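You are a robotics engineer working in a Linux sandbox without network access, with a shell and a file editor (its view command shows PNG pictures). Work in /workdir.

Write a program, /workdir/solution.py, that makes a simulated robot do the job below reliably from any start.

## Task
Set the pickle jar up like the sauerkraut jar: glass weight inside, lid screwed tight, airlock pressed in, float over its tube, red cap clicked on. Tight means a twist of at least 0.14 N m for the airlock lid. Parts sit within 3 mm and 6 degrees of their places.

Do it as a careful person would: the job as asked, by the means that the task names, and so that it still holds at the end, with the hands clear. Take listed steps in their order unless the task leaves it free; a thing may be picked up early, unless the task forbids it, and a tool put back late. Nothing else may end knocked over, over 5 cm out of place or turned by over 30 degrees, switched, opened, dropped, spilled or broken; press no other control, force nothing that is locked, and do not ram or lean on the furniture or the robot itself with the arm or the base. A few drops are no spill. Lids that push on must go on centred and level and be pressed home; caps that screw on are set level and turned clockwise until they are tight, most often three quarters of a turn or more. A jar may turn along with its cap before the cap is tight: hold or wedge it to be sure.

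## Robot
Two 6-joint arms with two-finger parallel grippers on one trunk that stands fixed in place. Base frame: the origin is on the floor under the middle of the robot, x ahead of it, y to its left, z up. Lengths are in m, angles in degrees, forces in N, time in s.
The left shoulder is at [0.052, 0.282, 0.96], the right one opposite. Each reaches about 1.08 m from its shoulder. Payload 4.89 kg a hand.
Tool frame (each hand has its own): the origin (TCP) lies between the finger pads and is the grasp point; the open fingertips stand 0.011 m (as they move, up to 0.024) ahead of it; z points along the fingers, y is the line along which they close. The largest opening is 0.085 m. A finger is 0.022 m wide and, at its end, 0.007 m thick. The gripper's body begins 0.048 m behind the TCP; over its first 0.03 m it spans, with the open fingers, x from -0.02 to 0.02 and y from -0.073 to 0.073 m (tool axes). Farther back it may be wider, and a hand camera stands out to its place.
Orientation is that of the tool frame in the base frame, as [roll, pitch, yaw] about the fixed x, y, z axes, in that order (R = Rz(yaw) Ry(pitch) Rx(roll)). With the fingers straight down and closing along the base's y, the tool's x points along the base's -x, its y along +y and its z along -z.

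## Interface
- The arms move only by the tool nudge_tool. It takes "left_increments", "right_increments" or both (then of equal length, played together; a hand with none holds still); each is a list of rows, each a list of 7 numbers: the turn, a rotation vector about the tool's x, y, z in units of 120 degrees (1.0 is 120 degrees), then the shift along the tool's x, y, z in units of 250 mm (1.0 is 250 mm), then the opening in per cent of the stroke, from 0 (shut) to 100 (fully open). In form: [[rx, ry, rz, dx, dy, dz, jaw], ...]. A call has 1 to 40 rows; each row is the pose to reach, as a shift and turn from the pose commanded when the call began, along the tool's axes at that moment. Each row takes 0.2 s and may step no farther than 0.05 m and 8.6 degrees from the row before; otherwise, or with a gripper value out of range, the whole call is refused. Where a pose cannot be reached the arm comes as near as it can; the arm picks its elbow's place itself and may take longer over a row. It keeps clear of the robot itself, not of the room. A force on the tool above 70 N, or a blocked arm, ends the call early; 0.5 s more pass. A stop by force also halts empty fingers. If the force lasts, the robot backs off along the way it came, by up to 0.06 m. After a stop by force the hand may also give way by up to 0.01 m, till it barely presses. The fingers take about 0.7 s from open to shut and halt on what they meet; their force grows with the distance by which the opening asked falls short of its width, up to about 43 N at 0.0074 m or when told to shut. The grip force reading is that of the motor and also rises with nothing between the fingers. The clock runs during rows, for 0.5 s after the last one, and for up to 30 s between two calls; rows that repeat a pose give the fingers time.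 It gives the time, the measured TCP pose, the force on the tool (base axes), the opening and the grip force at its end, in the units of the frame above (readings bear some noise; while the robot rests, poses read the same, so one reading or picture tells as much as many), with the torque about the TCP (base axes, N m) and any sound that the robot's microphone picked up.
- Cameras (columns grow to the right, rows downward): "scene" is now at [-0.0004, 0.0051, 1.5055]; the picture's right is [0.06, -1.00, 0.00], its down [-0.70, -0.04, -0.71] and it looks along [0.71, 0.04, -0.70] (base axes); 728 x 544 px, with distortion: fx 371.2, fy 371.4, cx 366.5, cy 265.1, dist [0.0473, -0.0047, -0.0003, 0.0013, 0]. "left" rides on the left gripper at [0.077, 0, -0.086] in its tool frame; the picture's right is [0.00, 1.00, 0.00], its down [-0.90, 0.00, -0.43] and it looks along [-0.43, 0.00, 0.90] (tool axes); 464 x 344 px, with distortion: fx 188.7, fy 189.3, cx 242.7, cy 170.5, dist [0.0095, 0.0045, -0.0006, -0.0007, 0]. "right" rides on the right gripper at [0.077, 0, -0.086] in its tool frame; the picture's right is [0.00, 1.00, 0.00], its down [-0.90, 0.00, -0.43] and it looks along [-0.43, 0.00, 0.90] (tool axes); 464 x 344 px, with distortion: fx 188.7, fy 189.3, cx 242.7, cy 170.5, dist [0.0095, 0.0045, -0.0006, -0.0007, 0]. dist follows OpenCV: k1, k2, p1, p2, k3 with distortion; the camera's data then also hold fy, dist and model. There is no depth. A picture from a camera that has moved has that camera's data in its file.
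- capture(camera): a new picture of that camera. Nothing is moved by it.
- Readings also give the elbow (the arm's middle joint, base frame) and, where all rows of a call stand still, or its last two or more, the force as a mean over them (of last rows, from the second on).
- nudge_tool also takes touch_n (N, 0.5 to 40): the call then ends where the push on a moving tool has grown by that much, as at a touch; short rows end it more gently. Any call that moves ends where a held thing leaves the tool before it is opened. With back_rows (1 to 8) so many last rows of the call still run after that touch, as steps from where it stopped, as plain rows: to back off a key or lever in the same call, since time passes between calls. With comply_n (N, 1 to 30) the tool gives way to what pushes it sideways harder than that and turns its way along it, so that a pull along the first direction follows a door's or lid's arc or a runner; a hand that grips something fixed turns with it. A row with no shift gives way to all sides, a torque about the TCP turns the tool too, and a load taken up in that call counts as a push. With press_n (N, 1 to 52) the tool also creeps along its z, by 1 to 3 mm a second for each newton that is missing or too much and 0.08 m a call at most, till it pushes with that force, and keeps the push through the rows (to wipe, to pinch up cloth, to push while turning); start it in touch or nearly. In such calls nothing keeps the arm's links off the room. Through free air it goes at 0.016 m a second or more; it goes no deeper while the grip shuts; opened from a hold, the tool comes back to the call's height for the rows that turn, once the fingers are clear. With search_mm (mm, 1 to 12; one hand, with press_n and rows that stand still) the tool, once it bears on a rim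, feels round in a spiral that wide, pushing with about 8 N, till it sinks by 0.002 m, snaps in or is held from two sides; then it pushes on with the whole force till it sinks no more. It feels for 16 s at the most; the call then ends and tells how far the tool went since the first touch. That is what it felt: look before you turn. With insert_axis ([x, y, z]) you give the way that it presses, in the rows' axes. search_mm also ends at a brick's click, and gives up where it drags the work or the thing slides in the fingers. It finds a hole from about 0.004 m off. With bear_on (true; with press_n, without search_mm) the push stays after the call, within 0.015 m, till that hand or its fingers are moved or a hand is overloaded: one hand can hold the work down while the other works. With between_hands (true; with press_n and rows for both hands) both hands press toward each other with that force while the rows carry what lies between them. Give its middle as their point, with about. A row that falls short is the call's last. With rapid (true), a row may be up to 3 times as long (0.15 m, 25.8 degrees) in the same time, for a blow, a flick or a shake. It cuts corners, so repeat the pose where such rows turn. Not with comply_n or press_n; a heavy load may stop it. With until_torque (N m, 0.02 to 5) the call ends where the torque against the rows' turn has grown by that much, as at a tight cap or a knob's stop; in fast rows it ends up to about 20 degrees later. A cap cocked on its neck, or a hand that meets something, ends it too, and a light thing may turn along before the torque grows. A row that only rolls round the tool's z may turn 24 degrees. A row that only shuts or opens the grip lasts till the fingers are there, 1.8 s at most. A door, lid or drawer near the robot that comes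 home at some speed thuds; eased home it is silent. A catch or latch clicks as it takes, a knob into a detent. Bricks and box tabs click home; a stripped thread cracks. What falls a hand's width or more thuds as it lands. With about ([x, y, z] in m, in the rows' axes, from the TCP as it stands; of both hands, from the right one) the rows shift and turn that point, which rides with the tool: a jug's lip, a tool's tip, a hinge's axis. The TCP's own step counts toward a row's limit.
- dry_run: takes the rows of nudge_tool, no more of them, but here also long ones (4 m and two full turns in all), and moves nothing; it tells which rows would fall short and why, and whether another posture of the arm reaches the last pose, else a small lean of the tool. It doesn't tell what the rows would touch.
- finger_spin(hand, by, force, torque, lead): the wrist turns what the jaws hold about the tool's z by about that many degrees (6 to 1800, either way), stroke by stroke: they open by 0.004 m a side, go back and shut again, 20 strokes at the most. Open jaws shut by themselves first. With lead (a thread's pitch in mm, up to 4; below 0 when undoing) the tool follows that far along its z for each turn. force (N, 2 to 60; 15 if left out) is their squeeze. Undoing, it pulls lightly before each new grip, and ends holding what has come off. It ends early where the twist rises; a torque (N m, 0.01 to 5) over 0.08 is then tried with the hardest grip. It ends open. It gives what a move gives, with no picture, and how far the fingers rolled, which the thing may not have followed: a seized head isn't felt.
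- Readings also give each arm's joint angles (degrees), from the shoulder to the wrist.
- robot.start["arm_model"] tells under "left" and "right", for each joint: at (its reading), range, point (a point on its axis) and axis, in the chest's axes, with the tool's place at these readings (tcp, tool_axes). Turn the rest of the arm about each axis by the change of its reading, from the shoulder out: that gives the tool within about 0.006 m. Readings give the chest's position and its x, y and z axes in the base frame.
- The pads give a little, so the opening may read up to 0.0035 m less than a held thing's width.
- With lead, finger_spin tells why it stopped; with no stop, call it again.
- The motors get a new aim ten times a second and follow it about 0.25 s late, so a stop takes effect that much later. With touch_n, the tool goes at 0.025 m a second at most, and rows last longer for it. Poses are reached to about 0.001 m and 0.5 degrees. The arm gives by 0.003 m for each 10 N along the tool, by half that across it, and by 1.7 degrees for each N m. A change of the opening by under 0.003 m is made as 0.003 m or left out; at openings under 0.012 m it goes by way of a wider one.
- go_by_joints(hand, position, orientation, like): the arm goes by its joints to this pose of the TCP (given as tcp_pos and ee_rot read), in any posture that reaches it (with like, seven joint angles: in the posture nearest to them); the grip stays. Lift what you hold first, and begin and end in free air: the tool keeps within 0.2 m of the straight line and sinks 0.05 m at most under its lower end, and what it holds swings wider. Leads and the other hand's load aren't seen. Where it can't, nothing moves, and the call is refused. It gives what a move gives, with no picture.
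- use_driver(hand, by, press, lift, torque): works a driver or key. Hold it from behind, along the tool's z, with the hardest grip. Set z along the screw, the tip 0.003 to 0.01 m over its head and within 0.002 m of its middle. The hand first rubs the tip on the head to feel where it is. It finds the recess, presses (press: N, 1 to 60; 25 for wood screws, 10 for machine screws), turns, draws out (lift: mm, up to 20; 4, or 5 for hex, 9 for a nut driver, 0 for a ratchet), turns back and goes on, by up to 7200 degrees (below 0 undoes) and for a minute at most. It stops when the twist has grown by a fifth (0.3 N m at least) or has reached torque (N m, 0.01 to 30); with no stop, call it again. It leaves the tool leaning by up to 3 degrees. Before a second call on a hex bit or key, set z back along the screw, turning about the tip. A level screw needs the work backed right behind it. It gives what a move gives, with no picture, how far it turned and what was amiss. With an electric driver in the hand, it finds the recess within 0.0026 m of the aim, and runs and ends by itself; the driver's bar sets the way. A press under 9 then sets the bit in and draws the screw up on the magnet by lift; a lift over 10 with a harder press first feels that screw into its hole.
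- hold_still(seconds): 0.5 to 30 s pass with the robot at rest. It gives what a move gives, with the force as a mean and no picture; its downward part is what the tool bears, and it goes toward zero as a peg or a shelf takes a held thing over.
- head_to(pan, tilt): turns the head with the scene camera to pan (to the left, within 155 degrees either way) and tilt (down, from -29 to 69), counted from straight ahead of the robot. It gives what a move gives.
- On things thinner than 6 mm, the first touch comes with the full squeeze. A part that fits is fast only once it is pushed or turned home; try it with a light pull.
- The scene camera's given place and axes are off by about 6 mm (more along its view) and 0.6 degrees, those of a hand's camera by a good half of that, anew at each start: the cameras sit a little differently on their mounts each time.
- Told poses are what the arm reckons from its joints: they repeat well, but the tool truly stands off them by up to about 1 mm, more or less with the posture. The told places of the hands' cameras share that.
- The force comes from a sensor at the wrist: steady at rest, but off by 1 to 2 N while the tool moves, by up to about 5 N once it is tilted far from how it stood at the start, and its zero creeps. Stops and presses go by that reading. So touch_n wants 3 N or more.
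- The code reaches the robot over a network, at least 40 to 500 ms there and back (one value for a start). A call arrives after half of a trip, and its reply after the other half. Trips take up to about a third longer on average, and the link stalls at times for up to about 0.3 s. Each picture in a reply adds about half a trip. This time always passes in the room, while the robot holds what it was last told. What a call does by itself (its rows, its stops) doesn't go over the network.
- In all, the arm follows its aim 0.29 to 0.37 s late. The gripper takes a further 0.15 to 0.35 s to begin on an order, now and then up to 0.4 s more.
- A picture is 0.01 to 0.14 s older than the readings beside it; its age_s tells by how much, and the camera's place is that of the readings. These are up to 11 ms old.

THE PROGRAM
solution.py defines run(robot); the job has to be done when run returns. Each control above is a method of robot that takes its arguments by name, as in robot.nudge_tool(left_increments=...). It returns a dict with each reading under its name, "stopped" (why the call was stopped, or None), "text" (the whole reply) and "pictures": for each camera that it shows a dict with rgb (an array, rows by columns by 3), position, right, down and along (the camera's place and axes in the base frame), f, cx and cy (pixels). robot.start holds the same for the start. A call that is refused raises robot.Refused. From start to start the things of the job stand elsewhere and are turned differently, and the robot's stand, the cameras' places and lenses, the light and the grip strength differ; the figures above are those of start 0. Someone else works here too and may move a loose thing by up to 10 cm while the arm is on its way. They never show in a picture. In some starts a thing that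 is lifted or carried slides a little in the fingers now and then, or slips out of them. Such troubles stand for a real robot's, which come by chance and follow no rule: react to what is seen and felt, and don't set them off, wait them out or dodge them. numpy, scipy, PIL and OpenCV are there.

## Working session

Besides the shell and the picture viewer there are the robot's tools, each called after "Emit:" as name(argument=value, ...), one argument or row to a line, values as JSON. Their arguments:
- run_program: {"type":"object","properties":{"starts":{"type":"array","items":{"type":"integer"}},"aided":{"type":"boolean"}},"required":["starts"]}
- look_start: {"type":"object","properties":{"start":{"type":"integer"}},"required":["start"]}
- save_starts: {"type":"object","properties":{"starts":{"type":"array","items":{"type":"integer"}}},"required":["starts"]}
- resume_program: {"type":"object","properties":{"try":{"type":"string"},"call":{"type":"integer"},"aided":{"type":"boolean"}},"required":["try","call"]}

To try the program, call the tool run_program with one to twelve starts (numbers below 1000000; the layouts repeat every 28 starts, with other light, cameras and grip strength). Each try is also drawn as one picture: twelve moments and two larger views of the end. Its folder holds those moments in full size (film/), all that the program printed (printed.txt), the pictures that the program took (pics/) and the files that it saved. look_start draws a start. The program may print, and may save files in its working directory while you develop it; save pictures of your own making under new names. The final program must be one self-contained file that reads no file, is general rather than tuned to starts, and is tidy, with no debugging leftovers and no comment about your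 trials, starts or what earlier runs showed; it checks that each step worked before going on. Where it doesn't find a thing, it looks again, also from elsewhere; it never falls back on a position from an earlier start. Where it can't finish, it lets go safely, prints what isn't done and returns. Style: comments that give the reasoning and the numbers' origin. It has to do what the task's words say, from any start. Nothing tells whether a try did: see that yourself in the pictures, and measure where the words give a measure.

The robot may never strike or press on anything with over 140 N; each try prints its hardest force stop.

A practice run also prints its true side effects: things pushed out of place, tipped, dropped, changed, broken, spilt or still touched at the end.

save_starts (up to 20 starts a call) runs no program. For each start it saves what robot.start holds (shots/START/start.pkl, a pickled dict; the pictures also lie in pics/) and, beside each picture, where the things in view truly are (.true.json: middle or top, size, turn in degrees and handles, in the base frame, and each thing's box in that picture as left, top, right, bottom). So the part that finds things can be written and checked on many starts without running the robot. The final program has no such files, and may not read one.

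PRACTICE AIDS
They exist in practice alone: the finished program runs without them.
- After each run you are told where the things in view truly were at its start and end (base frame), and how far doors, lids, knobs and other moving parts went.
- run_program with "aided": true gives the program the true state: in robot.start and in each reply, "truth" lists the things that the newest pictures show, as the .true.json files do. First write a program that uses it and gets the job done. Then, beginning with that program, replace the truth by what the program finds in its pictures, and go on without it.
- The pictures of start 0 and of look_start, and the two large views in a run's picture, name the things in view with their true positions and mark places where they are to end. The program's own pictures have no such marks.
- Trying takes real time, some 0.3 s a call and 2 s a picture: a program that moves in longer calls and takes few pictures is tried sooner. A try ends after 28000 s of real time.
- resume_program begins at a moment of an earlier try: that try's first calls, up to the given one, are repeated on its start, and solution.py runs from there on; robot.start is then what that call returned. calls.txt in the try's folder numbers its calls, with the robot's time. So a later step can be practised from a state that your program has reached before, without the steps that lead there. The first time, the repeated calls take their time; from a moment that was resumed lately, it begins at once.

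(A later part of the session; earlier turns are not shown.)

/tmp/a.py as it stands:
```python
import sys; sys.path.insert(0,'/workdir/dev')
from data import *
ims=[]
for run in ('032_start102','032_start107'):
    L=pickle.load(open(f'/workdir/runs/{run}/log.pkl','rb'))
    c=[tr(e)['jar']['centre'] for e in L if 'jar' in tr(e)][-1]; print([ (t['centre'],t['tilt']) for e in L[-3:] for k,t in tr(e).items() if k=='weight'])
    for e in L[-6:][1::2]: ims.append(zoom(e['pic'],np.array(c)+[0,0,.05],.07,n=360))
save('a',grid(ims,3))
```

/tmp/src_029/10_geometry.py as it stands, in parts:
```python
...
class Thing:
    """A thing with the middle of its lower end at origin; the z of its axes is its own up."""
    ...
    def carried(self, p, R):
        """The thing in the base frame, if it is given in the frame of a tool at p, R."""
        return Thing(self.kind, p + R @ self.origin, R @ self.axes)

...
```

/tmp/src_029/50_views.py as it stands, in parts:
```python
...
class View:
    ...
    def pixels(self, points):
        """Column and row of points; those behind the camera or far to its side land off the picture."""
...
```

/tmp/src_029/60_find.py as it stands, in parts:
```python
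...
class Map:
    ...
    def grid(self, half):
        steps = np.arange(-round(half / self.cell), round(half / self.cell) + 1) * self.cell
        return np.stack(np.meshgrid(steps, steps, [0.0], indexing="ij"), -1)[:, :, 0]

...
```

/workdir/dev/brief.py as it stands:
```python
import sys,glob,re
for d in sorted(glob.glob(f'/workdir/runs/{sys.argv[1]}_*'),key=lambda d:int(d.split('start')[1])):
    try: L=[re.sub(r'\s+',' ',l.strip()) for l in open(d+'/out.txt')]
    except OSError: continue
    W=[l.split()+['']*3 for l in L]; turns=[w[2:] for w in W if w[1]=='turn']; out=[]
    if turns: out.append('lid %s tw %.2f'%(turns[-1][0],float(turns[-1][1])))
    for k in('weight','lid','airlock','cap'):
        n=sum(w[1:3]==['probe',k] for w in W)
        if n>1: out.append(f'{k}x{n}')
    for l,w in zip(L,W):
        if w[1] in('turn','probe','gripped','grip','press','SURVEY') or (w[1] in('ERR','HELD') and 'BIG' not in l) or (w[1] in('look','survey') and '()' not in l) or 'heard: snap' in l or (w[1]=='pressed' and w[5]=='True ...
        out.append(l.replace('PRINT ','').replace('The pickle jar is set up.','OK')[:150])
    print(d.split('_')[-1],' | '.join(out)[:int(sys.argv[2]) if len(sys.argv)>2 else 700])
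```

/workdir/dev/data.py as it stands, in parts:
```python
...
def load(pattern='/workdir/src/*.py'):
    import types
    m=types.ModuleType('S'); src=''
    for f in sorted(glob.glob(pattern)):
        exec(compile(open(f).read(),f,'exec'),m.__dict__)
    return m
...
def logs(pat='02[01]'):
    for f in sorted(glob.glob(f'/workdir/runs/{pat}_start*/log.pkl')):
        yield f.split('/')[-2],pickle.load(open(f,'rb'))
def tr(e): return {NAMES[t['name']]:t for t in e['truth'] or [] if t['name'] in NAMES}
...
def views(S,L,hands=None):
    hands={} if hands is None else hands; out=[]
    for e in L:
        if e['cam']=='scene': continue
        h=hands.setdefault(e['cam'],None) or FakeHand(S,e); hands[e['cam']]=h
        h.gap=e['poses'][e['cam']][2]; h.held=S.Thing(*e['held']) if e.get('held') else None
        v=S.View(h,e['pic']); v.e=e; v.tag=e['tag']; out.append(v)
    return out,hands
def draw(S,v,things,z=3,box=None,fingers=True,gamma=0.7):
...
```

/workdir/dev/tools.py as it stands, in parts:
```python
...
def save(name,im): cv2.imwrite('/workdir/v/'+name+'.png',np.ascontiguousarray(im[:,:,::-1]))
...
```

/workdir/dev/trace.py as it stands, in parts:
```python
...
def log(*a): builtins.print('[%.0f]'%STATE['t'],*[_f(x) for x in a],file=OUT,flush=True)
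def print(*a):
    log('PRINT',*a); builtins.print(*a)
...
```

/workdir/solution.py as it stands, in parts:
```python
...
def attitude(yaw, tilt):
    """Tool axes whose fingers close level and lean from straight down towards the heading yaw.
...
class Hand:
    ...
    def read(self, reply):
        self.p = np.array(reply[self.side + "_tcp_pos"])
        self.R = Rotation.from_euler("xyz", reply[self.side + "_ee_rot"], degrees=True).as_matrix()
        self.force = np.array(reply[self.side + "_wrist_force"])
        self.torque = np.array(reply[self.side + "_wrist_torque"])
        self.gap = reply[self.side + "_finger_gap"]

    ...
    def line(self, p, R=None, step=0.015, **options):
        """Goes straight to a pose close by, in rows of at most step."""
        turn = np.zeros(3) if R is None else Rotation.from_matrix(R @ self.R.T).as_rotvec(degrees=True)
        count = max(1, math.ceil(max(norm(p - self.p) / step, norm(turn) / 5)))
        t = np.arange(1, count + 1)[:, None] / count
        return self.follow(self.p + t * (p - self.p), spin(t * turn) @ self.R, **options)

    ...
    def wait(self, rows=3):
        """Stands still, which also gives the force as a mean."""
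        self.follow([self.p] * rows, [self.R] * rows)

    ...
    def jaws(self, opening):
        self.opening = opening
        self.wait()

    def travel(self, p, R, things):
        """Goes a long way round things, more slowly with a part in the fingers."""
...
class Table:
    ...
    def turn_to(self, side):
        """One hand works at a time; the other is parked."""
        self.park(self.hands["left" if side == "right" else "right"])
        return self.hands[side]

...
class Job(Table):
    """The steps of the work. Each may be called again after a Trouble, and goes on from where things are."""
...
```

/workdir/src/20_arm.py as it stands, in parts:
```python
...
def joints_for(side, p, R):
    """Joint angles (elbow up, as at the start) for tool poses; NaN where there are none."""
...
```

```bash
cd /workdir && python3 dev/brief.py 036 600; for s in 113 116 117 114; do echo $s; grep "turn\|drop[01]\|gripped lid" runs/036_start$s/out.txt; done; grep -n "" runs/036_start112/out.txt | sed -n '/gripped float/,+14p' | head -40
```

```text
start112 lid 450 tw 0.24 | [96] HELD weight (0.4 0.2 3.8) tilt 0 0.3 BIG | [311] HELD airlock (0.6 0.3 3.1) tilt 1 0.1793 BIG | [369] EVENT stopped in row 13 (right hand): the held thing left the tool; the commanded pose is now the measured one | [370] Setting the float: the float left the fingers. | [421] Setting the float: there is no way to get at the float. | [488] survey float () | [554] Setting the float: there is no way to get at the float. | [635] Setting the float: there is no way to get at the float. | [706] survey float () | [774] Setting the float: there is no way to get at the float. | [85
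start113 lid 500 tw 0.37 | [173] ERR jar+ (0.3 -3.1) BIG | [374] drop0 (-0.0002853 0.0003348 0.2076) (-0.0013 0.00861 1) | [382] drop1 (-0.0001264 0.0002564 0.2077) (-0.002938 0.008008 1) | [474] OK | [474] END cpu 47
start114 lid 450 tw 0.23 | [443] drop0 (0.0001278 0.0003178 0.2083) (-0.0002763 -0.00157 1) | [444] drop1 (2.779e-05 0.0002178 0.2073) (-0.0002763 -0.00157 1) | [526] OK | [526] END cpu 47
start115 lid 450 tw 0.30 | capx5 | [73] look weight () | [98] missed weight (-9.935e-06 0.0006861 -0.0006586) | [102] MOVED weight 0.05392 | [136] EVENT stopped in row 6 (left hand): the held thing left the tool; the commanded pose is now the measured one | [138] Setting the weight: the weight left the fingers. | [235] EVENT stopped in row 5 (left hand): the held thing left the tool; the commanded pose is now the measured one | [237] Setting the weight: the weight left the fingers. | [554] HELD airlock (-3.3 0.5 -0.6) tilt 5 0.2456 BIG | [642] drop0 (0.0001285 -0.0007072 0.2075) (-0.002832 0.00487 1) |
start116 lid 490 tw 0.24 | capx36 | [126] MOVED lid 0.06494 | [297] look airlock () | [406] drop0 (0.0001011 -0.0003378 0.2074) (0.001706 -0.002953 1) | [412] drop1 (4.783e-06 -7.009e-05 0.2075) (0.001508 0.0008779 1) | [663] OK | [663] END cpu 56
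start117 lid 530 tw 0.23 | airlockx38 | capx4 | [298] ERR jar+ (-4.3 0.3) BIG | [354] ERR jar+ (-4.2 0.2) BIG | [410] ERR jar+ (-4.1 0.3) BIG | [410] HELD airlock (2.5 0.9 0.5) tilt 1 0.4302 BIG | [464] ERR jar+ (-3.8 0.2) BIG | [464] HELD airlock (3 1.3 -0.2) tilt 1 0.1025 BIG | [546] drop0 (5.67e-05 -0.0002975 0.2079) (-0.002696 0.002799 1) | [557] drop1 (-0.0006433 0.0006025 0.2075) (-0.002696 0.002799 1) | [663] OK | [663] END cpu 48
113
[136] gripped lid right tilt 12 w 0.074
[186] gripped lid right tilt -0 w 0.074
[190] turn 60 0.03129 11.9 0.1161 (0.5124 0.0784) (0.5 3.5) (0.1872 0.0674)
[193] turn 120 0.03487 10.3 0.1153 (0.8223 -1.032) (3.4 1.9) (-0.03942 -0.3565)
[196] turn 180 0.03837 10.5 0.1145 (0.3146 -2.154) (-0.3 -2.2) (-0.7376 -0.173)
[199] turn 240 0.03191 11.5 0.114 (-2.158 -2.348) (0.7 -4.7) (-0.4592 0.6798)
[202] turn 300 0.05044 12.3 0.1136 (-3.205 -0.8597) (-0.2 -6.3) (0.4665 1.169)
[204] turn 320 0.04192 11.2 0.1138 (-3.868 1.632) (-1.4 -5) (0.9054 1.215)
[243] gripped lid right tilt 0 w 0.074
[246] turn 380 0.03136 10.9 0.113 (0.9504 0.4201) (2.2 2.9) (0.1521 0.1623)
[248] turn 400 0.03201 10.8 0.1128 (1.08 0.2294) (2 2.5) (0.1986 0.1002)
[249] turn 420 0.04277 10.8 0.1126 (1.04 0.124) (2.4 2.9) (0.1541 -0.1605)
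[251] turn 440 0.03546 9.9 0.112 (1.212 -1.235) (3.5 1) (0.08883 -0.2039)
[252] turn 460 0.1228 10.6 0.1118 (0.0837 -2.559) (-2.4 -4) (0.06415 -0.308)
[254] turn 480 0.2107 11.2 0.1118 (-1.035 -2.394) (-0.9 -3.1) (-0.2415 -0.3462)
[256] turn 500 0.3702 15.6 0.1113 (-0.5777 -1.128) (-0.2 -0.7) (-0.7195 -0.08256)
[374] drop0 (-0.0002853 0.0003348 0.2076) (-0.0013 0.00861 1)
[382] drop1 (-0.0001264 0.0002564 0.2077) (-0.002938 0.008008 1)
116
[154] gripped lid left tilt 0 w 0.074
[210] gripped lid right tilt -0 w 0.074
[213] turn 60 0.03328 11.2 0.1174 (0.8553 0.9614) (-0.7 3.7) (-0.06935 0.1865)
[216] turn 120 0.03898 10.9 0.1167 (2.791 -1.464) (3.9 1.7) (2.426e-17 9.348e-17)
[219] turn 180 0.04439 10.8 0.1165 (1.278 -4.694) (5.8 -1.8) (-0.4903 0.08381)
[222] turn 240 0.04384 12.1 0.1164 (-4.871 -4.678) (-0.4 -5.7) (0.1904 0.919)
[226] turn 300 0.0679 12.8 0.1163 (-8.179 3.127) (-4.6 -4.3) (0.968 0.2293)
[227] turn 310 0.04662 10.6 0.1164 (-7.789 4.537) (-5 -3.3) (0.9813 -0.08244)
[270] gripped lid right tilt -0 w 0.074
[273] turn 370 0.03086 9.9 0.1158 (0.1543 0.1246) (2.9 3.5) (-0.03419 0.09342)
[274] turn 390 0.04127 10 0.1156 (0.3165 0.1657) (2.7 3.7) (-1.017e-17 3.19e-17)
[276] turn 410 0.03179 12.6 0.1155 (0.8462 -0.3699) (1.5 1.2) (0.1275 0.05946)
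[277] turn 430 0.03365 11.7 0.1153 (0.905 -0.3941) (2.1 3.1) (0.1402 0.01177)
[279] turn 450 0.01381 10.9 0.1151 (0.9088 -0.5033) (2.6 3) (-0.03665 -0.1358)
[280] turn 470 0.09084 12.4 0.1147 (0.6188 -1.119) (0.8 -0.2) (-2.615e-17 1.412e-17)
[282] turn 490 0.2383 12.3 0.1144 (-0.1839 -1.391) (-1.2 0.1) (2.887e-18 -1.52e-18)
[406] drop0 (0.0001011 -0.0003378 0.2074) (0.001706 -0.002953 1)
[412] drop1 (4.783e-06 -7.009e-05 0.2075) (0.001508 0.0008779 1)
117
[128] gripped lid left tilt 0 w 0.074
[186] gripped lid right tilt -0 w 0.074
[190] turn 60 0.01033 10.6 0.1176 (-0.4766 -0.9492) (-3.7 -5.5) (-0.1277 0.05901)
[193] turn 120 0.02427 11 0.1172 (-0.724 0.1365) (-4.4 -4.8) (-0.2038 -0.08918)
[196] turn 180 0.03267 11.9 0.1168 (-0.8971 3.168) (-7 0) (-0.1447 0.3282)
[199] turn 240 0.04392 10.9 0.1163 (3.29 4.044) (-1.5 5.3) (0.2558 -0.1171)
[202] turn 300 0.04916 10.3 0.1165 (6.047 -1.161) (3.2 4.2) (-0.3066 -0.5217)
[203] turn 310 0.0567 10.3 0.1164 (6.787 -3.295) (4 3.5) (-0.3678 -0.1815)
[241] gripped lid right tilt -0 w 0.074
[244] turn 370 0.05312 11.8 0.1161 (-0.8814 -0.3461) (-4.6 -3.4) (0.1274 -0.05968)
[246] turn 390 0.04551 13.2 0.1161 (-1.16 0.1138) (-6 -3.1) (0.2979 -0.299)
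[247] turn 410 0.048 12.2 0.1163 (-0.9031 0.7894) (-5.8 -3.6) (0.3638 -0.4518)
[249] turn 430 0.05066 13 0.1162 (-0.8955 1.322) (-6 -3.2) (-0.294 -0.6619)
[250] turn 450 0.07092 11.3 0.116 (-0.4329 1.96) (-5.4 -1) (-0.4183 -0.47)
[252] turn 470 0.1096 10.6 0.116 (0.65 4.134) (-4.3 3.4) (-0.7942 -0.6467)
[253] turn 490 0.08296 9.5 0.1152 (4.788 3.847) (1.6 4) (-1.21 0.00923)
[255] turn 510 0.2077 11.4 0.1147 (5.518 -0.5848) (2.8 -0.7) (-1.163 0.7724)
[256] turn 530 0.2303 12.7 0.1143 (4.527 -2.177) (-0.7 -1.8) (-0.6221 1.038)
[546] drop0 (5.67e-05 -0.0002975 0.2079) (-0.002696 0.002799 1)
[557] drop1 (-0.0006433 0.0006025 0.2075) (-0.002696 0.002799 1)
114
[153] gripped lid left tilt 12 w 0.074
[215] gripped lid left tilt 0 w 0.074
[218] turn 60 0.03962 11.5 0.1164 (-0.1843 -0.4356) (-1.7 1.2) (-0.001389 0.3979)
[222] turn 120 0.03946 11.6 0.1159 (-0.7649 -0.194) (-5.3 1.2) (0.2929 0.2872)
[225] turn 180 0.0401 11.4 0.1151 (-0.6551 0.2615) (-5.6 1.3) (0.259 -0.1483)
[229] turn 240 0.03123 9.7 0.1144 (0.2117 0.8177) (-2 1) (0.002604 -0.2984)
[232] turn 300 0.04651 11 0.1135 (1.438 1.197) (-4.8 1.5) (-0.429 -0.2517)
[234] turn 330 0.03966 12.9 0.1132 (1.689 0.9432) (-5 3.9) (-0.4963 -0.1047)
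[279] gripped lid left tilt 0 w 0.074
[282] turn 390 -0.00656 10.8 0.1127 (-0.2722 -0.1228) (-4.9 0.4) (-0.199 -0.0006939)
[284] turn 410 0.01369 10.7 0.1123 (-0.08003 -0.1235) (-5.1 -0.2) (-0.1532 0.1613)
[286] turn 430 0.05363 10.8 0.1121 (-0.2558 0.01032) (-4.9 0.2) (-0.08918 0.2038)
[288] turn 450 0.2331 11.1 0.1119 (0.2602 0.344) (-3.4 0.3) (-0.101 0.1714)
[443] drop0 (0.0001278 0.0003178 0.2083) (-0.0002763 -0.00157 1)
[444] drop1 (2.779e-05 0.0002178 0.2073) (-0.0002763 -0.00157 1)
58:[363] gripped float right tilt 24 w 0.023
59:[369] EVENT stopped in row 13 (right hand): the held thing left the tool; the commanded pose is now the measured one
60:[370] PRINT Setting the float: the float left the fingers.
61:[421] survey stand (0.56 0.6072)
62:[421] survey sauerkraut (0.508 0.5567)
63:[421] survey jar (0.6665 0.4894)
64:[421] survey cap (0.9025 0.706)
65:[421] survey float (0.107 0.6592)
66:[421] survey block (0.6619 0.6036)
67:[421] SURVEY True sauerkraut 0.4 jar 0.5 cap 1.0 block 0.5 lid 0.5 airlock 0.5 float 1.8
68:[421] PRINT Setting the float: there is no way to get at the float.
69:[488] survey stand (0.5715 0.5631)
70:[488] survey sauerkraut (0.4322 0.5306)
71:[488] survey jar (0.631 0.4897)
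72:[488] survey cap (0.8793 0.7141)
```

View /workdir/runs/036_start112/film.png

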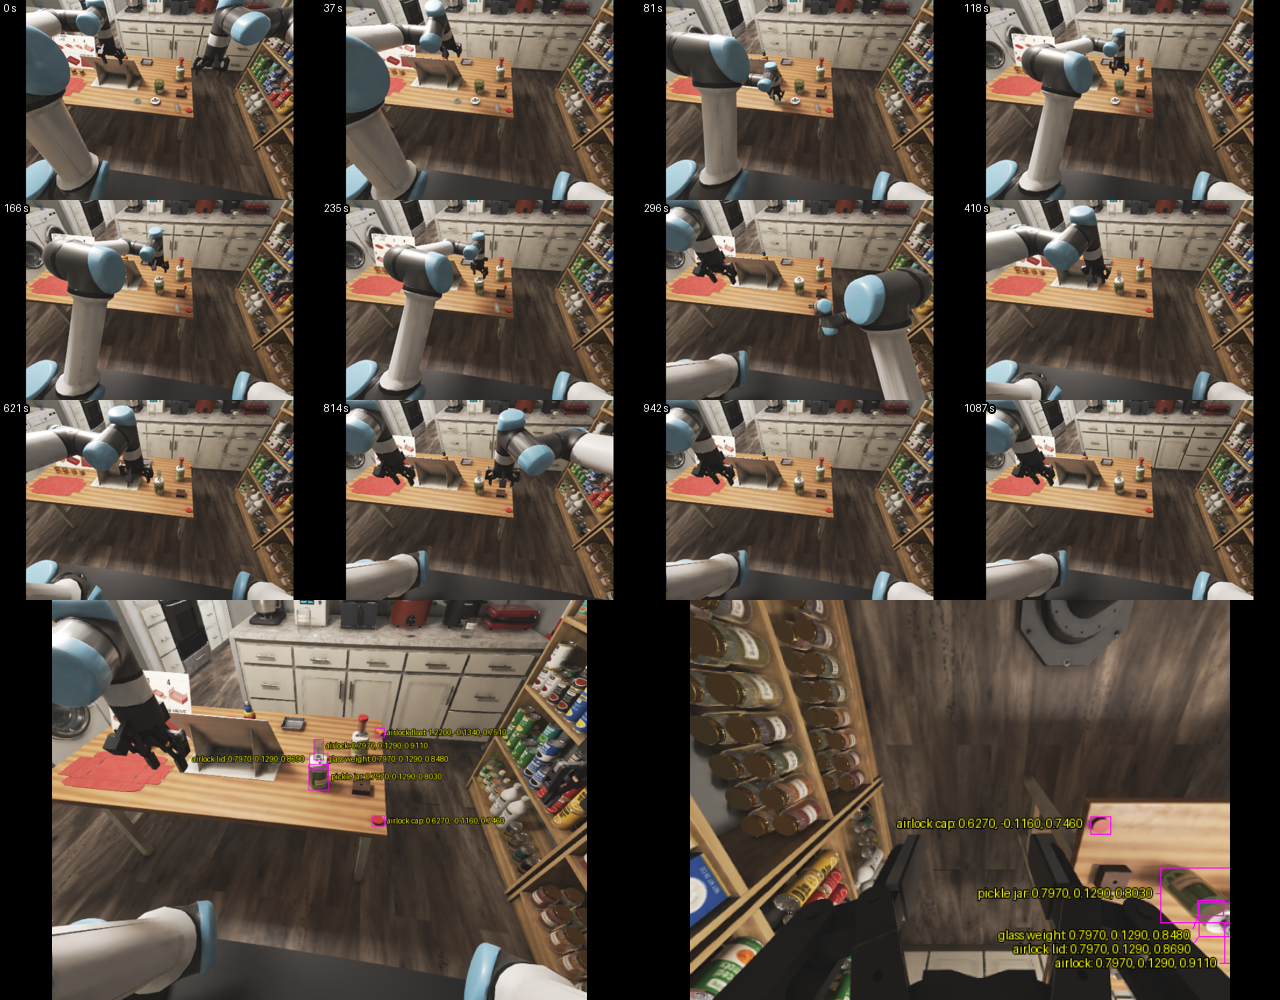

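```bash
cd /workdir && cat dev/tools.py | head -40; sed -n '/gripped lid right/,/drop1/p' runs/036_start117/out.txt | grep -v "turn\|probe" | cut -c1-140 | head -50; echo; sed -n '/gripped cap/,$p' runs/036_start116/out.txt | cut -c1-140 | awk '!/probe/ || NR%4==0'
```

```text
import pickle,json,numpy as np,cv2
np.set_printoptions(precision=4,suppress=True,linewidth=200)
def start(i): return pickle.load(open(f'/workdir/shots/{i}/start.pkl','rb'))
def truth(i):
    th={}
    for c in ('scene','left','right'):
        for t in json.load(open(f'/workdir/shots/{i}/pics/000_{c}.true.json'))['things']: th[t['name']]=t
    return th
def proj(pic,P):
    q=(np.asarray(P)-pic['position'])@np.array([pic['right'],pic['down'],pic['along']]).T
    z=np.maximum(q[...,2],1e-3);x=q[...,0]/z;y=q[...,1]/z
    k1,k2,p1,p2,k3=pic['dist'];r=np.minimum(x*x+y*y,4);g=1+r*(k1+r*(k2+r*k3))
    return np.stack([pic['f']*(x*g+2*p1*x*y+p2*(r+2*x*x))+pic['cx'],pic['fy']*(y*g+p1*(r+2*y*y)+2*p2*x*y)+pic['cy']],-1)
def ortho(pic,z,x0,x1,y0,y1,res):
    X,Y=np.meshgrid(np.arange(x1,x0,-res),np.arange(y1,y0,-res),indexing='ij')
    uv=proj(pic,np.stack([X,Y,0*X+z],-1)).astype(np.float32)
    return cv2.remap(pic['rgb'],uv[...,0],uv[...,1],cv2.INTER_LINEAR)
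def grid(ims,cols):
    h=max(i.shape[0] for i in ims); w=max(i.shape[1] for i in ims)
    ims=[cv2.copyMakeBorder(i,0,h-i.shape[0],0,w-i.shape[1],0) for i in ims]
    while len(ims)%cols: ims.append(np.zeros_like(ims[0]))
    return np.vstack([np.hstack(ims[k:k+cols]) for k in range(0,len(ims),cols)])
def save(name,im): cv2.imwrite('/workdir/v/'+name+'.png',np.ascontiguousarray(im[:,:,::-1]))
def zoom(pic,c,half,n=460,up=(0,0,1),pts=None):
    "virtual camera looking at c; the window is +-half m at c"
    c=np.array(c,float);a=c-pic['position'];a/=np.linalg.norm(a)
    up=np.array(up,float)
    if abs(a@up)>0.98: up=np.array([1.,0,0])
    r=np.cross(a,up);r/=np.linalg.norm(r);d=np.cross(a,r)
    g=(np.arange(n)-(n-1)/2)/(n/2)*half
    P=c+g[None,:,None]*r+g[:,None,None]*d
    uv=proj(pic,P).astype(np.float32)
    im=cv2.remap(pic['rgb'],uv[...,0],uv[...,1],cv2.INTER_CUBIC)
    if pts is not None:
        v=np.asarray(pts).reshape(-1,3)-pic['position'];v=v*(np.linalg.norm(c-pic['position'])/(v@a))[:,None]
        for x,y in zip(v@r,v@d):
            x=int(round(x/half*n/2+(n-1)/2));y=int(round(y/half*n/2+(n-1)/2))
            if 0<=x<n and 0<=y<n: im[y:y+2,x:x+2]=(0,255,255)
    return im
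[186] gripped lid right tilt -0 w 0.074
[227] look jar (0.4195 0.5542)
[227]   ERR jar+ (2.4 0.2) 
[230] look jar (0.4061 0.5773)
[230]   ERR jar+ (2.5 0.1) 
[241] gripped lid right tilt -0 w 0.074
[273] look airlock (0.5385 0.4394)
[273]   ERR airlock (0.5 0.1) 
[283] gripped airlock right tilt 60 w 0.035
[298] look jar (0.4265 0.3834)
[298]   ERR jar+ (-4.3 0.3) BIG
[298]   HELD airlock (1.2 1.1 0.1) tilt 1 0.1232 
[354] look jar (0.4375 0.3651)
[354]   ERR jar+ (-4.2 0.2) BIG
[354]   HELD airlock (2 0.8 0.3) tilt 1 0.3013 
[410] look jar (0.4296 0.3703)
[410]   ERR jar+ (-4.1 0.3) BIG
[410]   HELD airlock (2.5 0.9 0.5) tilt 1 0.4302 BIG
[464] look jar (0.4323 0.3903)
[464]   ERR jar+ (-3.8 0.2) BIG
[464]   HELD airlock (3 1.3 -0.2) tilt 1 0.1025 BIG
[488] EVENT heard: snap
[491] press 37.6 True
[511] look float (0.6007 0.7414)
[511]   ERR float (0.3 -0.9) 
[522] gripped float left tilt 12 w 0.023
[533] grip float 0.7901 0.7921 (-0.000633 -9.966e-05 -0.000709)
[533] look jar (0.5332 0.5577)
[533]   ERR jar+ (-1.2 0.2) 
[533]   HELD float (0.2 -0.2 0.8) tilt 0 0.3553 
[546] drop0 (5.67e-05 -0.0002975 0.2079) (-0.002696 0.002799 1)
[557] drop1 (-0.0006433 0.0006025 0.2075) (-0.002696 0.002799 1)

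[440] gripped cap right tilt 24 w 0.041
[452] grip cap 0.858 0.8666 (0.0004532 0.0001129 -0.000834)
[452] look jar (0.3871 0.4588)
[452]   ERR jar+ (-2.1 0.8) 
[452]   HELD cap (-1.7 0.5 -0.5) tilt 0 0.348 
[470] probe cap (-0.00025 -0.000625 0) 0.2134
[486] probe cap (-0.001 -0.000375 0) 0.2139
[502] probe cap (-0.000625 -0.001125 0) 0.214
[509] grip cap 0.8432 0.8607 (0.0002831 1.957e-05 -0.0004118)
[509] look jar (0.3886 0.4588)
[509]   ERR jar+ (-2 0.6) 
[509]   HELD cap (-1.2 0.9 -0) tilt 1 0.9446 
[528] probe cap (0.001375 -0.0005 0) 0.2139
[545] probe cap (0.0015 0.000625 0) 0.2136
[559] probe cap (-0.000375 0.0005 0) 0.2139
[566] grip cap 0.854 0.8648 (0.0006853 -5.239e-05 -0.0008696)
[566] look jar (0.3891 0.4635)
[566]   ERR jar+ (-1.9 0.7) 
[566]   HELD cap (-1.4 0.6 -0) tilt 0 0.6037 
[585] probe cap (0.00125 0.001375 0) 0.2137
[602] probe cap (0.000875 -0.001875 0) 0.2137
[619] probe cap (-0.000625 0.002125 0) 0.2141
[632] press 18.7 False
[640] look jar (0.3092 0.4907)
[640]   ERR jar+ (-0.7 1.1) 
[654] EVENT heard: snap
[656] pressed cap True 25.6 True -0.0006364
[663] PRINT The pickle jar is set up.
[663] END cpu 56
```

```bash
cd /workdir && cat > dev/v_one.py <<'EOF'
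import sys; sys.path.insert(0,'/workdir/dev')
from data import *
S=load(); ims=[]
for spec in sys.argv[1:]:
    run,t=spec.split(':'); L=pickle.load(open(f'/workdir/runs/{run}/log.pkl','rb'))
    i=[k for k,e in enumerate(L) if e['tag'].split()[0]==t][0]; e=L[i]
    V,H=views(S,[e]); v=V[0]; v.hand.mount=S.Thing('camera',*e['mount'])
    nxt=L[i+1]['things']; bel=[S.Thing(k,*nxt[k]) for k in ['jar']+e['seated'] if k in nxt]
    if v.hand.held: bel.append(v.hand.held.carried(v.p,v.R))
    c=v.pixels(bel[0].origin+[0,0,.15])
    ims+=[draw(S,v,[],4,(c,640,640),False),draw(S,v,bel,4,(c,640,640),True)]
    print(spec,'tilt',np.degrees(np.arccos(-v.R[2,2])).round(),'mount shift',((v.hand.mount.origin-v.hand.told_mount.origin)*1e3).round(1),{k:(t['centre'],t['tilt']) for k,t in tr(e).items() if k in('jar','lid','airlock','cap')})
save('one',grid(ims,2))
EOF
python3 dev/v_one.py 036_start117:298 036_start116:452
```

```text
036_start117:298 tilt 60.0 mount shift [ 1.   2.  -5.4] {'jar': ([0.798, 0.014, 0.803], 0), 'lid': ([0.798, 0.014, 0.869], 0), 'airlock': ([0.795, 0.014, 0.949], 1), 'cap': ([0.733, -0.094, 0.746], 0)}
036_start116:452 tilt 24.0 mount shift [-0.3  3.   3.7] {'jar': ([0.75, 0.079, 0.803], 0), 'lid': ([0.75, 0.079, 0.869], 0), 'airlock': ([0.75, 0.079, 0.911], 0), 'cap': ([0.75, 0.08, 0.981], 0)}
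```

View /workdir/v/one.png

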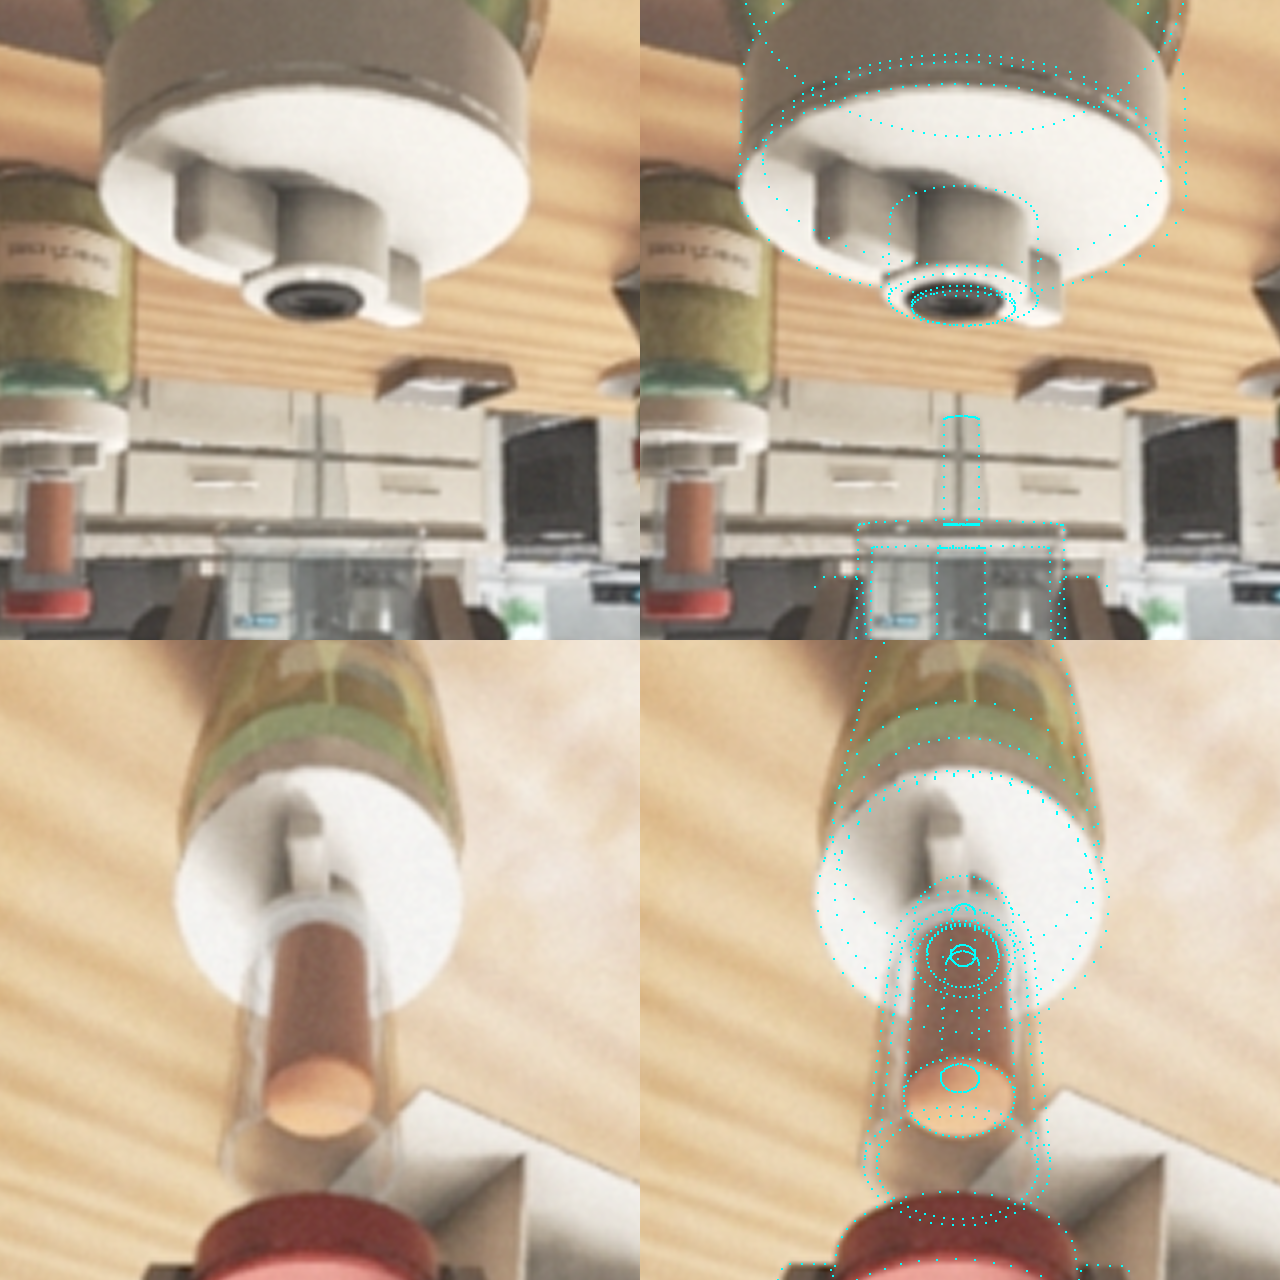

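```bash
cd /workdir && cat > dev/t_lidz.py <<'EOF'
import sys; sys.path.insert(0,'/workdir/dev')
from data import *
for name,L in logs(sys.argv[1]):
    s=[]
    for e in L:
        T=tr(e)
        if e['seated'][-1:]==['lid'] and 'lid' in T and 'lid' in e['things']:
            x=(round(T['lid']['foot_top_z'][0]*1e3-740),round(e['things']['lid'][0][2]*1e3-740,1),T['lid']['tilt'])
            if x not in s: s.append(x)
    print(name,[(a,float(b),c) for a,b,c in s])
EOF
python3 dev/t_lidz.py '0[23][269]' | tail -32
```

```text
Traceback (most recent call last):
  File "/workdir/dev/t_lidz.py", line 7, in <module>
    if e['seated'][-1:]==['lid'] and 'lid' in T and 'lid' in e['things']:
       ~^^^^^^^^^^
KeyError: 'seated'
```

```bash
cd /workdir && python3 dev/t_lidz.py '0[23][269]' 2>/dev/null | head -0; sed -i "s/e\['seated'\]\[-1:\]/e.get('seated',[])[-1:]/" dev/t_lidz.py; python3 dev/t_lidz.py '0[23][269]' | tail -28
```

```text
029_start90 [(117, 116.3, 0), (115, 114.6, 0), (113, 112.9, 0), (112, 112.0, 0)]
029_start91 [(117, 117.0, 0), (114, 113.8, 0), (112, 112.0, 0)]
029_start92 [(117, 117.3, 0), (113, 115.0, 0), (112, 112.2, 0)]
029_start93 [(117, 117.2, 0), (113, 114.1, 0), (112, 112.5, 0)]
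029_start94 [(117, 117.3, 0), (113, 114.3, 0), (112, 112.8, 0)]
029_start95 [(117, 116.8, 0), (114, 115.7, 0), (112, 113.7, 0)]
029_start96 [(117, 116.7, 0), (113, 112.9, 0), (112, 112.0, 0)]
029_start97 [(117, 117.4, 0), (114, 114.6, 0), (112, 112.3, 0)]
029_start98 [(117, 117.4, 0), (113, 114.0, 0), (112, 112.0, 0)]
029_start99 [(117, 117.3, 0), (114, 114.0, 0), (112, 112.0, 0)]
032_start100 [(117, 116.9, 0), (113, 113.3, 0), (112, 112.1, 0)]
032_start101 [(117, 117.1, 0), (113, 113.2, 0), (112, 112.0, 0)]
032_start102 []
032_start103 [(117, 117.1, 0), (113, 114.2, 0), (112, 112.3, 0)]
032_start104 [(117, 116.8, 0), (114, 115.1, 0), (112, 112.5, 0)]
032_start105 [(117, 117.1, 0), (114, 114.1, 0), (112, 112.0, 0)]
032_start106 []
032_start107 []
032_start108 [(117, 116.9, 0), (114, 114.4, 0), (112, 112.6, 0)]
032_start109 [(117, 116.7, 0), (113, 113.5, 0), (112, 112.3, 0)]
032_start110 [(117, 117.1, 0), (113, 114.1, 0), (112, 112.4, 0)]
032_start111 [(117, 117.1, 0), (113, 114.2, 0), (112, 112.8, 0)]
036_start112 [(117, 116.8, 0), (113, 113.0, 0), (112, 112.0, 0)]
036_start113 [(117, 117.0, 0), (113, 113.8, 0), (112, 112.0, 0)]
036_start114 [(117, 117.2, 0), (113, 113.4, 0), (112, 112.0, 0)]
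036_start115 [(117, 116.8, 0), (113, 113.5, 0), (112, 112.1, 0)]
036_start116 [(117, 117.8, 0), (114, 116.5, 0), (112, 114.5, 0)]
036_start117 [(117, 118.3, 0), (114, 116.6, 0), (112, 114.3, 0)]
```

```bash
cd /workdir && grep "probe cap" runs/036_start116/out.txt | awk '{gsub(/[()]/,""); printf "%.1f,%.1f:%.1f  ", $4*1000,$5*1000,$7*1000}'; echo; python3 - <<'EOF'
import sys; sys.path.insert(0,'/workdir/dev')
from data import *
S=load()
L=pickle.load(open('runs/036_start116/log.pkl','rb'))
for e in L[-7:]:
    T=tr(e); p,R,g=e['poses'][e['cam']]
    print(e['tag'],e['cam'],p,S.joints_for(e['cam'],p,R).round(),{k:(T[k]['centre'],T[k]['tilt']) for k in('jar','airlock','cap') if k in T})
EOF
for r in 029 032 036; do for d in runs/${r}_*; do echo -n "$(grep -c 'probe cap' $d/out.txt) "; done; echo; done
```

```text
0.0,0.0:213.8  0.0,0.0:213.4  -0.2,-0.6:213.4  0.4,0.6:213.9  -0.8,0.4:213.9  0.8,-0.4:214.0  -1.0,-0.4:213.9  -0.2,1.0:213.7  0.4,-1.0:214.0  1.0,0.4:213.8  -0.6,-1.1:214.0  0.6,1.2:213.5  0.0,0.0:213.7  -1.2,0.6:214.0  1.4,-0.5:213.9  -0.6,1.4:213.8  0.2,-1.5:213.9  -1.5,-0.4:213.8  1.5,0.6:213.6  1.1,-1.2:213.8  0.1,1.8:214.1  -1.2,-1.2:213.9  -0.4,0.5:213.9  0.8,0.0:213.9  -1.9,0.4:213.4  -0.4,-1.9:214.0  1.2,1.4:213.7  1.9,-0.1:213.4  -1.4,1.4:213.8  -0.6,-0.4:213.6  0.9,-1.9:213.7  -2.0,-0.8:213.6  0.2,-0.8:213.2  1.9,-1.1:214.7  -0.6,2.1:214.1  0.4,0.9:206.0  
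414 at jar right [0.7457 0.078  0.9837] [ 27.  45.  54. 111.  89.  -3.] {'jar': ([0.75, 0.079, 0.803], 0), 'airlock': ([0.75, 0.079, 0.911], 0), 'cap': ([0.973, -0.058, 0.746], 0)}
419 at jar right [0.7458 0.078  1.0233] [ 27.  44.  50. 106.  89.  -3.] {'jar': ([0.75, 0.079, 0.803], 0), 'airlock': ([0.75, 0.079, 0.911], 0), 'cap': ([0.973, -0.058, 0.746], 0)}
428 at cap right [ 0.9666 -0.0593  0.8211] [ 13.  70.  36. 130.  87.  -6.] {'jar': ([0.75, 0.079, 0.803], 0), 'airlock': ([0.75, 0.079, 0.911], 0), 'cap': ([0.973, -0.058, 0.746], 0)}
452 at jar right [0.7441 0.0779 1.0009] [ 26.  39.  67. 131.  88.  -3.] {'jar': ([0.75, 0.079, 0.803], 0), 'airlock': ([0.75, 0.079, 0.911], 0), 'cap': ([0.75, 0.08, 0.981], 0)}
509 at jar right [0.7434 0.0772 1.0003] [ 27.  39.  68. 131.  89.  -3.] {'jar': ([0.75, 0.079, 0.803], 0), 'airlock': ([0.75, 0.079, 0.911], 0), 'cap': ([0.749, 0.079, 0.98], 1)}
566 at jar right [0.7429 0.0768 1.0002] [ 26.  39.  69. 132.  88.  -3.] {'jar': ([0.75, 0.079, 0.803], 0), 'airlock': ([0.75, 0.079, 0.911], 0), 'cap': ([0.749, 0.079, 0.98], 0)}
640 at jar right [0.7478 0.0799 1.0116] [27. 56. 26. 82. 90. -3.] {'jar': ([0.75, 0.079, 0.803], 0), 'airlock': ([0.75, 0.079, 0.911], 0), 'cap': ([0.75, 0.079, 0.952], 0)}
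1 4 112 38 1 4 75 4 1 4 1 26 
1 1 0 0 2 1 0 0 2 3 1 2 
0 1 1 5 36 4 
```

```bash
cd /workdir && cat > dev/t_drop3.py <<'EOF'
import sys; sys.path.insert(0,'/workdir/dev')
from data import *
S=load(); R=[]
for name,L in logs(sys.argv[1]):
    for a,b in zip(L,L[1:]):
        if a.get('held') and a['held'][0]=='float' and not b['held']:
            A,B=tr(a),tr(b)
            if not('float' in A and 'float' in B and 'jar' in A and abs(B['float']['centre'][2]-.913)<.002 and A['float']['centre'][2]<.96): continue
            p,Rt,_=a['poses'][a['cam']]; y=Rt[:,1]; x=np.cross(y,S.UP); M=np.array([x,y]); jb=B.get('jar',A['jar'])
            d0=M@(np.array(A['float']['centre'])-A['jar']['centre'])*1e3; d1=M@(np.array(B['float']['centre'])-jb['centre'])*1e3
            part=S.Thing(*a['held']).carried(p,Rt); aim=M@(part.middle-a['things']['jar'][0])*1e3; ax=M@part.axis*57.3
            tool=M@Rt[:,1]*0; roll=Rt[2,1]*57.3
            R.append([*aim,*ax,roll,*d0,*d1])
            if len(sys.argv)>2: print(name,np.round(R[-1],1))
R=np.array(R); np.set_printoptions(precision=2)
print('aimx aimy axx axy roll d0x d0y d1x d1y'); print(R.mean(0)); print(R.std(0)); print(np.corrcoef(R.T)[-4:])
for j,cols in((8,[1]),(8,[3]),(8,[4]),(8,[1,3]),(8,[1,4]),(7,[0]),(7,[0,2])):
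    X=np.c_[R[:,cols],np.ones(len(R))]; c=np.linalg.lstsq(X,R[:,j],rcond=None)[0]; print(j,cols,c,np.std(R[:,j]-X@c).round(2))
EOF
python3 dev/t_drop3.py '0[23][269]' v | tail -42
```

```text
029_start88 [-0.2  0.9  0.2  0.   0.1 -0.9  0.8 -0.4  1.6]
029_start89 [ 0.3  2.7 -0.2  0.3  0.6  0.   1.5 -0.3  2.1]
029_start90 [ 0.4  0.9 -0.2 -0.   0.1  0.   0.2  0.   0.2]
029_start91 [ 0.4  0.2 -0.4  0.3  0.   0.   0.   0.6  1.3]
029_start92 [ 0.3  1.1  0.2  0.   0.2 -0.2  1.5 -0.5  3.3]
029_start93 [-0.2  0.5 -0.2 -0.4 -0.  -1.  -0.  -1.   1. ]
029_start94 [ 0.4 -0.2 -0.1 -0.3 -0.  -1.2  0.8 -1.2  0.8]
029_start95 [-0.1 -1.3  0.2 -0.2 -0.2 -0.9 -1.  -1.7 -1.4]
029_start96 [ 0.8 -0.2 -0.1  0.  -0.   0.  -0.  -0.9 -0.3]
029_start97 [-0.2 -0.9  0.2  0.2 -0.2 -2.  -0.9 -1.6 -2.7]
029_start98 [ 0.1  1.2  0.2  0.2  0.2 -0.3  1.4  0.3  2.6]
029_start99 [-0.3 -1.3  0.1  0.  -0.3 -2.  -1.1 -1.8 -1.9]
032_start100 [-0.2 -0.5  0.3  0.4 -0.1 -0.2  0.8  0.2 -1.2]
032_start101 [ 0.3 -1.5 -0.2 -0.2 -0.4  1.  -1.9  1.  -0.7]
032_start104 [ 0.1  0.9  0.1 -0.1  0.1  0.   0.2  0.   0.2]
032_start105 [ 0.3  0.3  0.3  0.  -0.1 -1.   0.  -3.   0.4]
032_start108 [-0.2 -0.8 -0.1  0.2 -0.3 -1.4 -0.5 -1.4 -0.4]
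032_start109 [0.4 1.4 0.1 0.  0.4 1.  1.  2.  2.8]
032_start110 [ 0.3  1.2  0.  -0.   0.3  0.   0.7  0.5  1.4]
032_start111 [-0.2  0.2 -0.  -0.2  0.   0.   0.   0.8  1.2]
036_start113 [ 0.1 -0.5  0.   0.3 -0.2 -0.9 -0.2  0.7  1.5]
036_start114 [-0.   0.5 -0.   0.   0.1  0.   0.2  1.   0.3]
036_start115 [-0.5  0.9  0.3 -0.1  0.3 -0.9  1.3 -0.9  1.1]
036_start116 [-0.1 -0.5  0.1 -0.1 -0.1 -0.9  0.3 -0.9  0.3]
036_start117 [-0.8  0.3 -0.2  0.1 -0.  -2.2  0.3 -2.2  0.3]
aimx aimy axx axy roll d0x d0y d1x d1y
[ 0.04  0.22  0.03  0.02  0.02 -0.55  0.22 -0.43  0.55]
[0.34 0.98 0.19 0.19 0.22 0.81 0.83 1.15 1.42]
[[ 0.65  0.37 -0.15 -0.05  0.39  1.    0.19  0.8   0.43]
 [ 0.14  0.83  0.23  0.19  0.85  0.19  1.    0.2   0.75]
 [ 0.35  0.31 -0.22  0.1   0.31  0.8   0.2   1.    0.44]
 [ 0.32  0.77 -0.07  0.01  0.72  0.43  0.75  0.44  1.  ]]
8 [1] [1.11 0.31] 0.9
8 [3] [0.11 0.54] 1.42
8 [4] [4.64 0.44] 0.99
8 [1, 3] [ 1.13 -0.72  0.31] 0.89
8 [1, 4] [ 1.37 -1.22  0.28] 0.9
7 [0] [ 1.17 -0.48] 1.08
7 [0, 2] [ 1.05 -0.91 -0.45] 1.06
```

```bash
cd /workdir && cat src/*.py > solution.py && cat >> solution.py <<'EOF'

def run(robot):
    np.set_printoptions(precision=2,suppress=True,linewidth=200)
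    job=Job(robot); h=job.turn_to('right'); P=np.array([0.75,0.0,1.1]); R=attitude(20,12)
    h.opening=0.03; h.travel(P,R,[])
    def show(tag): return '%s(%.1f %.1f %.1f)'%(tag,*((h.p-P)@attitude(20,0)*1000))
    for k in range(14):
        out=[]
        h.line(P,R); out.append(show('L'))
        if k%2:
            h.read(robot.hold_still(seconds=1)); out.append(show('H'))
        h.wait(); out.append(show('W'))
        h.wait(); out.append(show('W'))
        h.jaws(0.04 if h.opening<0.035 else 0.03); out.append(show('J'))
        h.wait(); out.append(show('W'))
        print(*out)
EOF
```

```text
(no output)
```

Emit:
run_program(
  starts=[113],
  aided=true,
)

```text
start 113: the program ran to its end; ended at 112 s after 80 calls; force stops 0; side effects: none; picture: runs/037_start113/film.png
truly, at the start (base frame, m): pickle jar middle [0.858, -0.04, 0.803], turned 81.0 degrees; glass weight middle [0.996, 0.107, 0.754], turned 117.0 degrees; airlock float middle [0.672, -0.115, 0.763], turned 108.0 degrees; airlock lid middle [0.776, 0.088, 0.757], turned 7.0 degrees; airlock middle [0.689, -0.205, 0.757], turned -31.0 degrees; airlock cap middle [0.737, -0.103, 0.746], turned -32.0 degrees
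truly, at the end (base frame, m): pickle jar middle [0.858, -0.04, 0.803], turned 81.0 degrees; glass weight middle [0.996, 0.107, 0.754], turned 117.0 degrees; airlock float middle [0.672, -0.115, 0.763], turned 108.0 degrees; airlock lid middle [0.776, 0.088, 0.757], turned 7.0 degrees; airlock middle [0.689, -0.205, 0.757], turned -31.0 degrees; airlock cap middle [0.737, -0.103, 0.746], turned -32.0 degrees; drying block middle [0.84, -0.15, 0.754], turned -90.0 degrees; sauerkraut jar middle [1.04, -0.13, 0.849], turned -90.0 degrees
L(-0.5 0.4 -0.5) W(-0.4 0.4 -0.3) W(-0.4 0.4 -0.4) J(-0.4 0.4 -0.4) W(-0.4 0.4 -0.4)
L(0.3 -0.3 -0.4) H(0.3 -0.2 0.0) W(0.3 -0.2 0.0) W(0.3 -0.2 0.0) J(0.3 -0.2 0.0) W(0.3 -0.2 0.0)
L(0.4 -0.2 0.0) W(0.4 -0.2 -0.1) W(0.4 -0.2 0.0) J(0.3 -0.2 0.0) W(0.4 -0.2 0.0)
L(-0.8 0.4 0.1) H(-0.7 0.3 0.0) W(-0.7 0.3 0.0) W(-0.7 0.3 0.0) J(-0.7 0.3 0.0) W(-0.7 0.3 0.1)
L(0.3 -0.3 -0.3) W(0.0 -0.1 -0.3) W(0.0 -0.1 -0.4) J(0.0 -0.1 -0.4) W(0.0 -0.1 -0.4)
L(0.2 -0.0 0.5) H(0.3 0.0 0.3) W(0.3 0.0 0.4) W(0.3 0.0 0.3) J(0.3 0.0 0.4) W(0.3 0.0 0.3)
L(0.4 -0.1 0.4) W(0.3 -0.1 0.2) W(0.3 -0.1 0.3) J(0.3 -0.1 0.3) W(0.3 -0.1 0.3)
L(0.3 0.0 0.3) H(0.3 -0.1 0.3) W(0.3 -0.1 0.3) W(0.3 -0.1 0.3) J(-0.2 0.5 0.2) W(-0.2 0.5 0.2)
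L(0.0 -0.3 0.4) W(-0.1 -0.4 0.2) W(-0.1 -0.4 0.2) J(0.2 -0.5 -0.8) W(0.2 -0.5 -0.9)
L(-0.6 0.6 0.0) H(-0.5 0.5 0.1) W(-0.5 0.5 0.1) W(-0.5 0.5 0.1) J(-0.5 0.5 0.1) W(-0.5 0.5 0.1)
L(0.0 -0.4 0.3) W(-0.0 -0.2 0.2) W(-0.0 -0.2 0.2) J(-0.0 -0.2 0.2) W(-0.0 -0.2 0.2)
L(-0.0 -0.2 -0.1) H(0.1 -0.3 0.2) W(0.1 -0.3 0.2) W(0.1 -0.3 0.2) J(0.1 -0.3 0.2) W(0.1 -0.2 0.2)
L(0.2 -0.2 0.2) W(0.2 -0.3 -0.2) W(0.1 -0.3 -0.2) J(0.2 -0.2 -0.2) W(0.2 -0.2 -0.1)
L(-0.2 0.7 0.1) H(-0.2 0.5 0.1) W(-0.2 0.5 0.1) W(-0.2 0.5 0.1) J(-0.1 0.5 0.2) W(-0.1 0.5 0.1)
```

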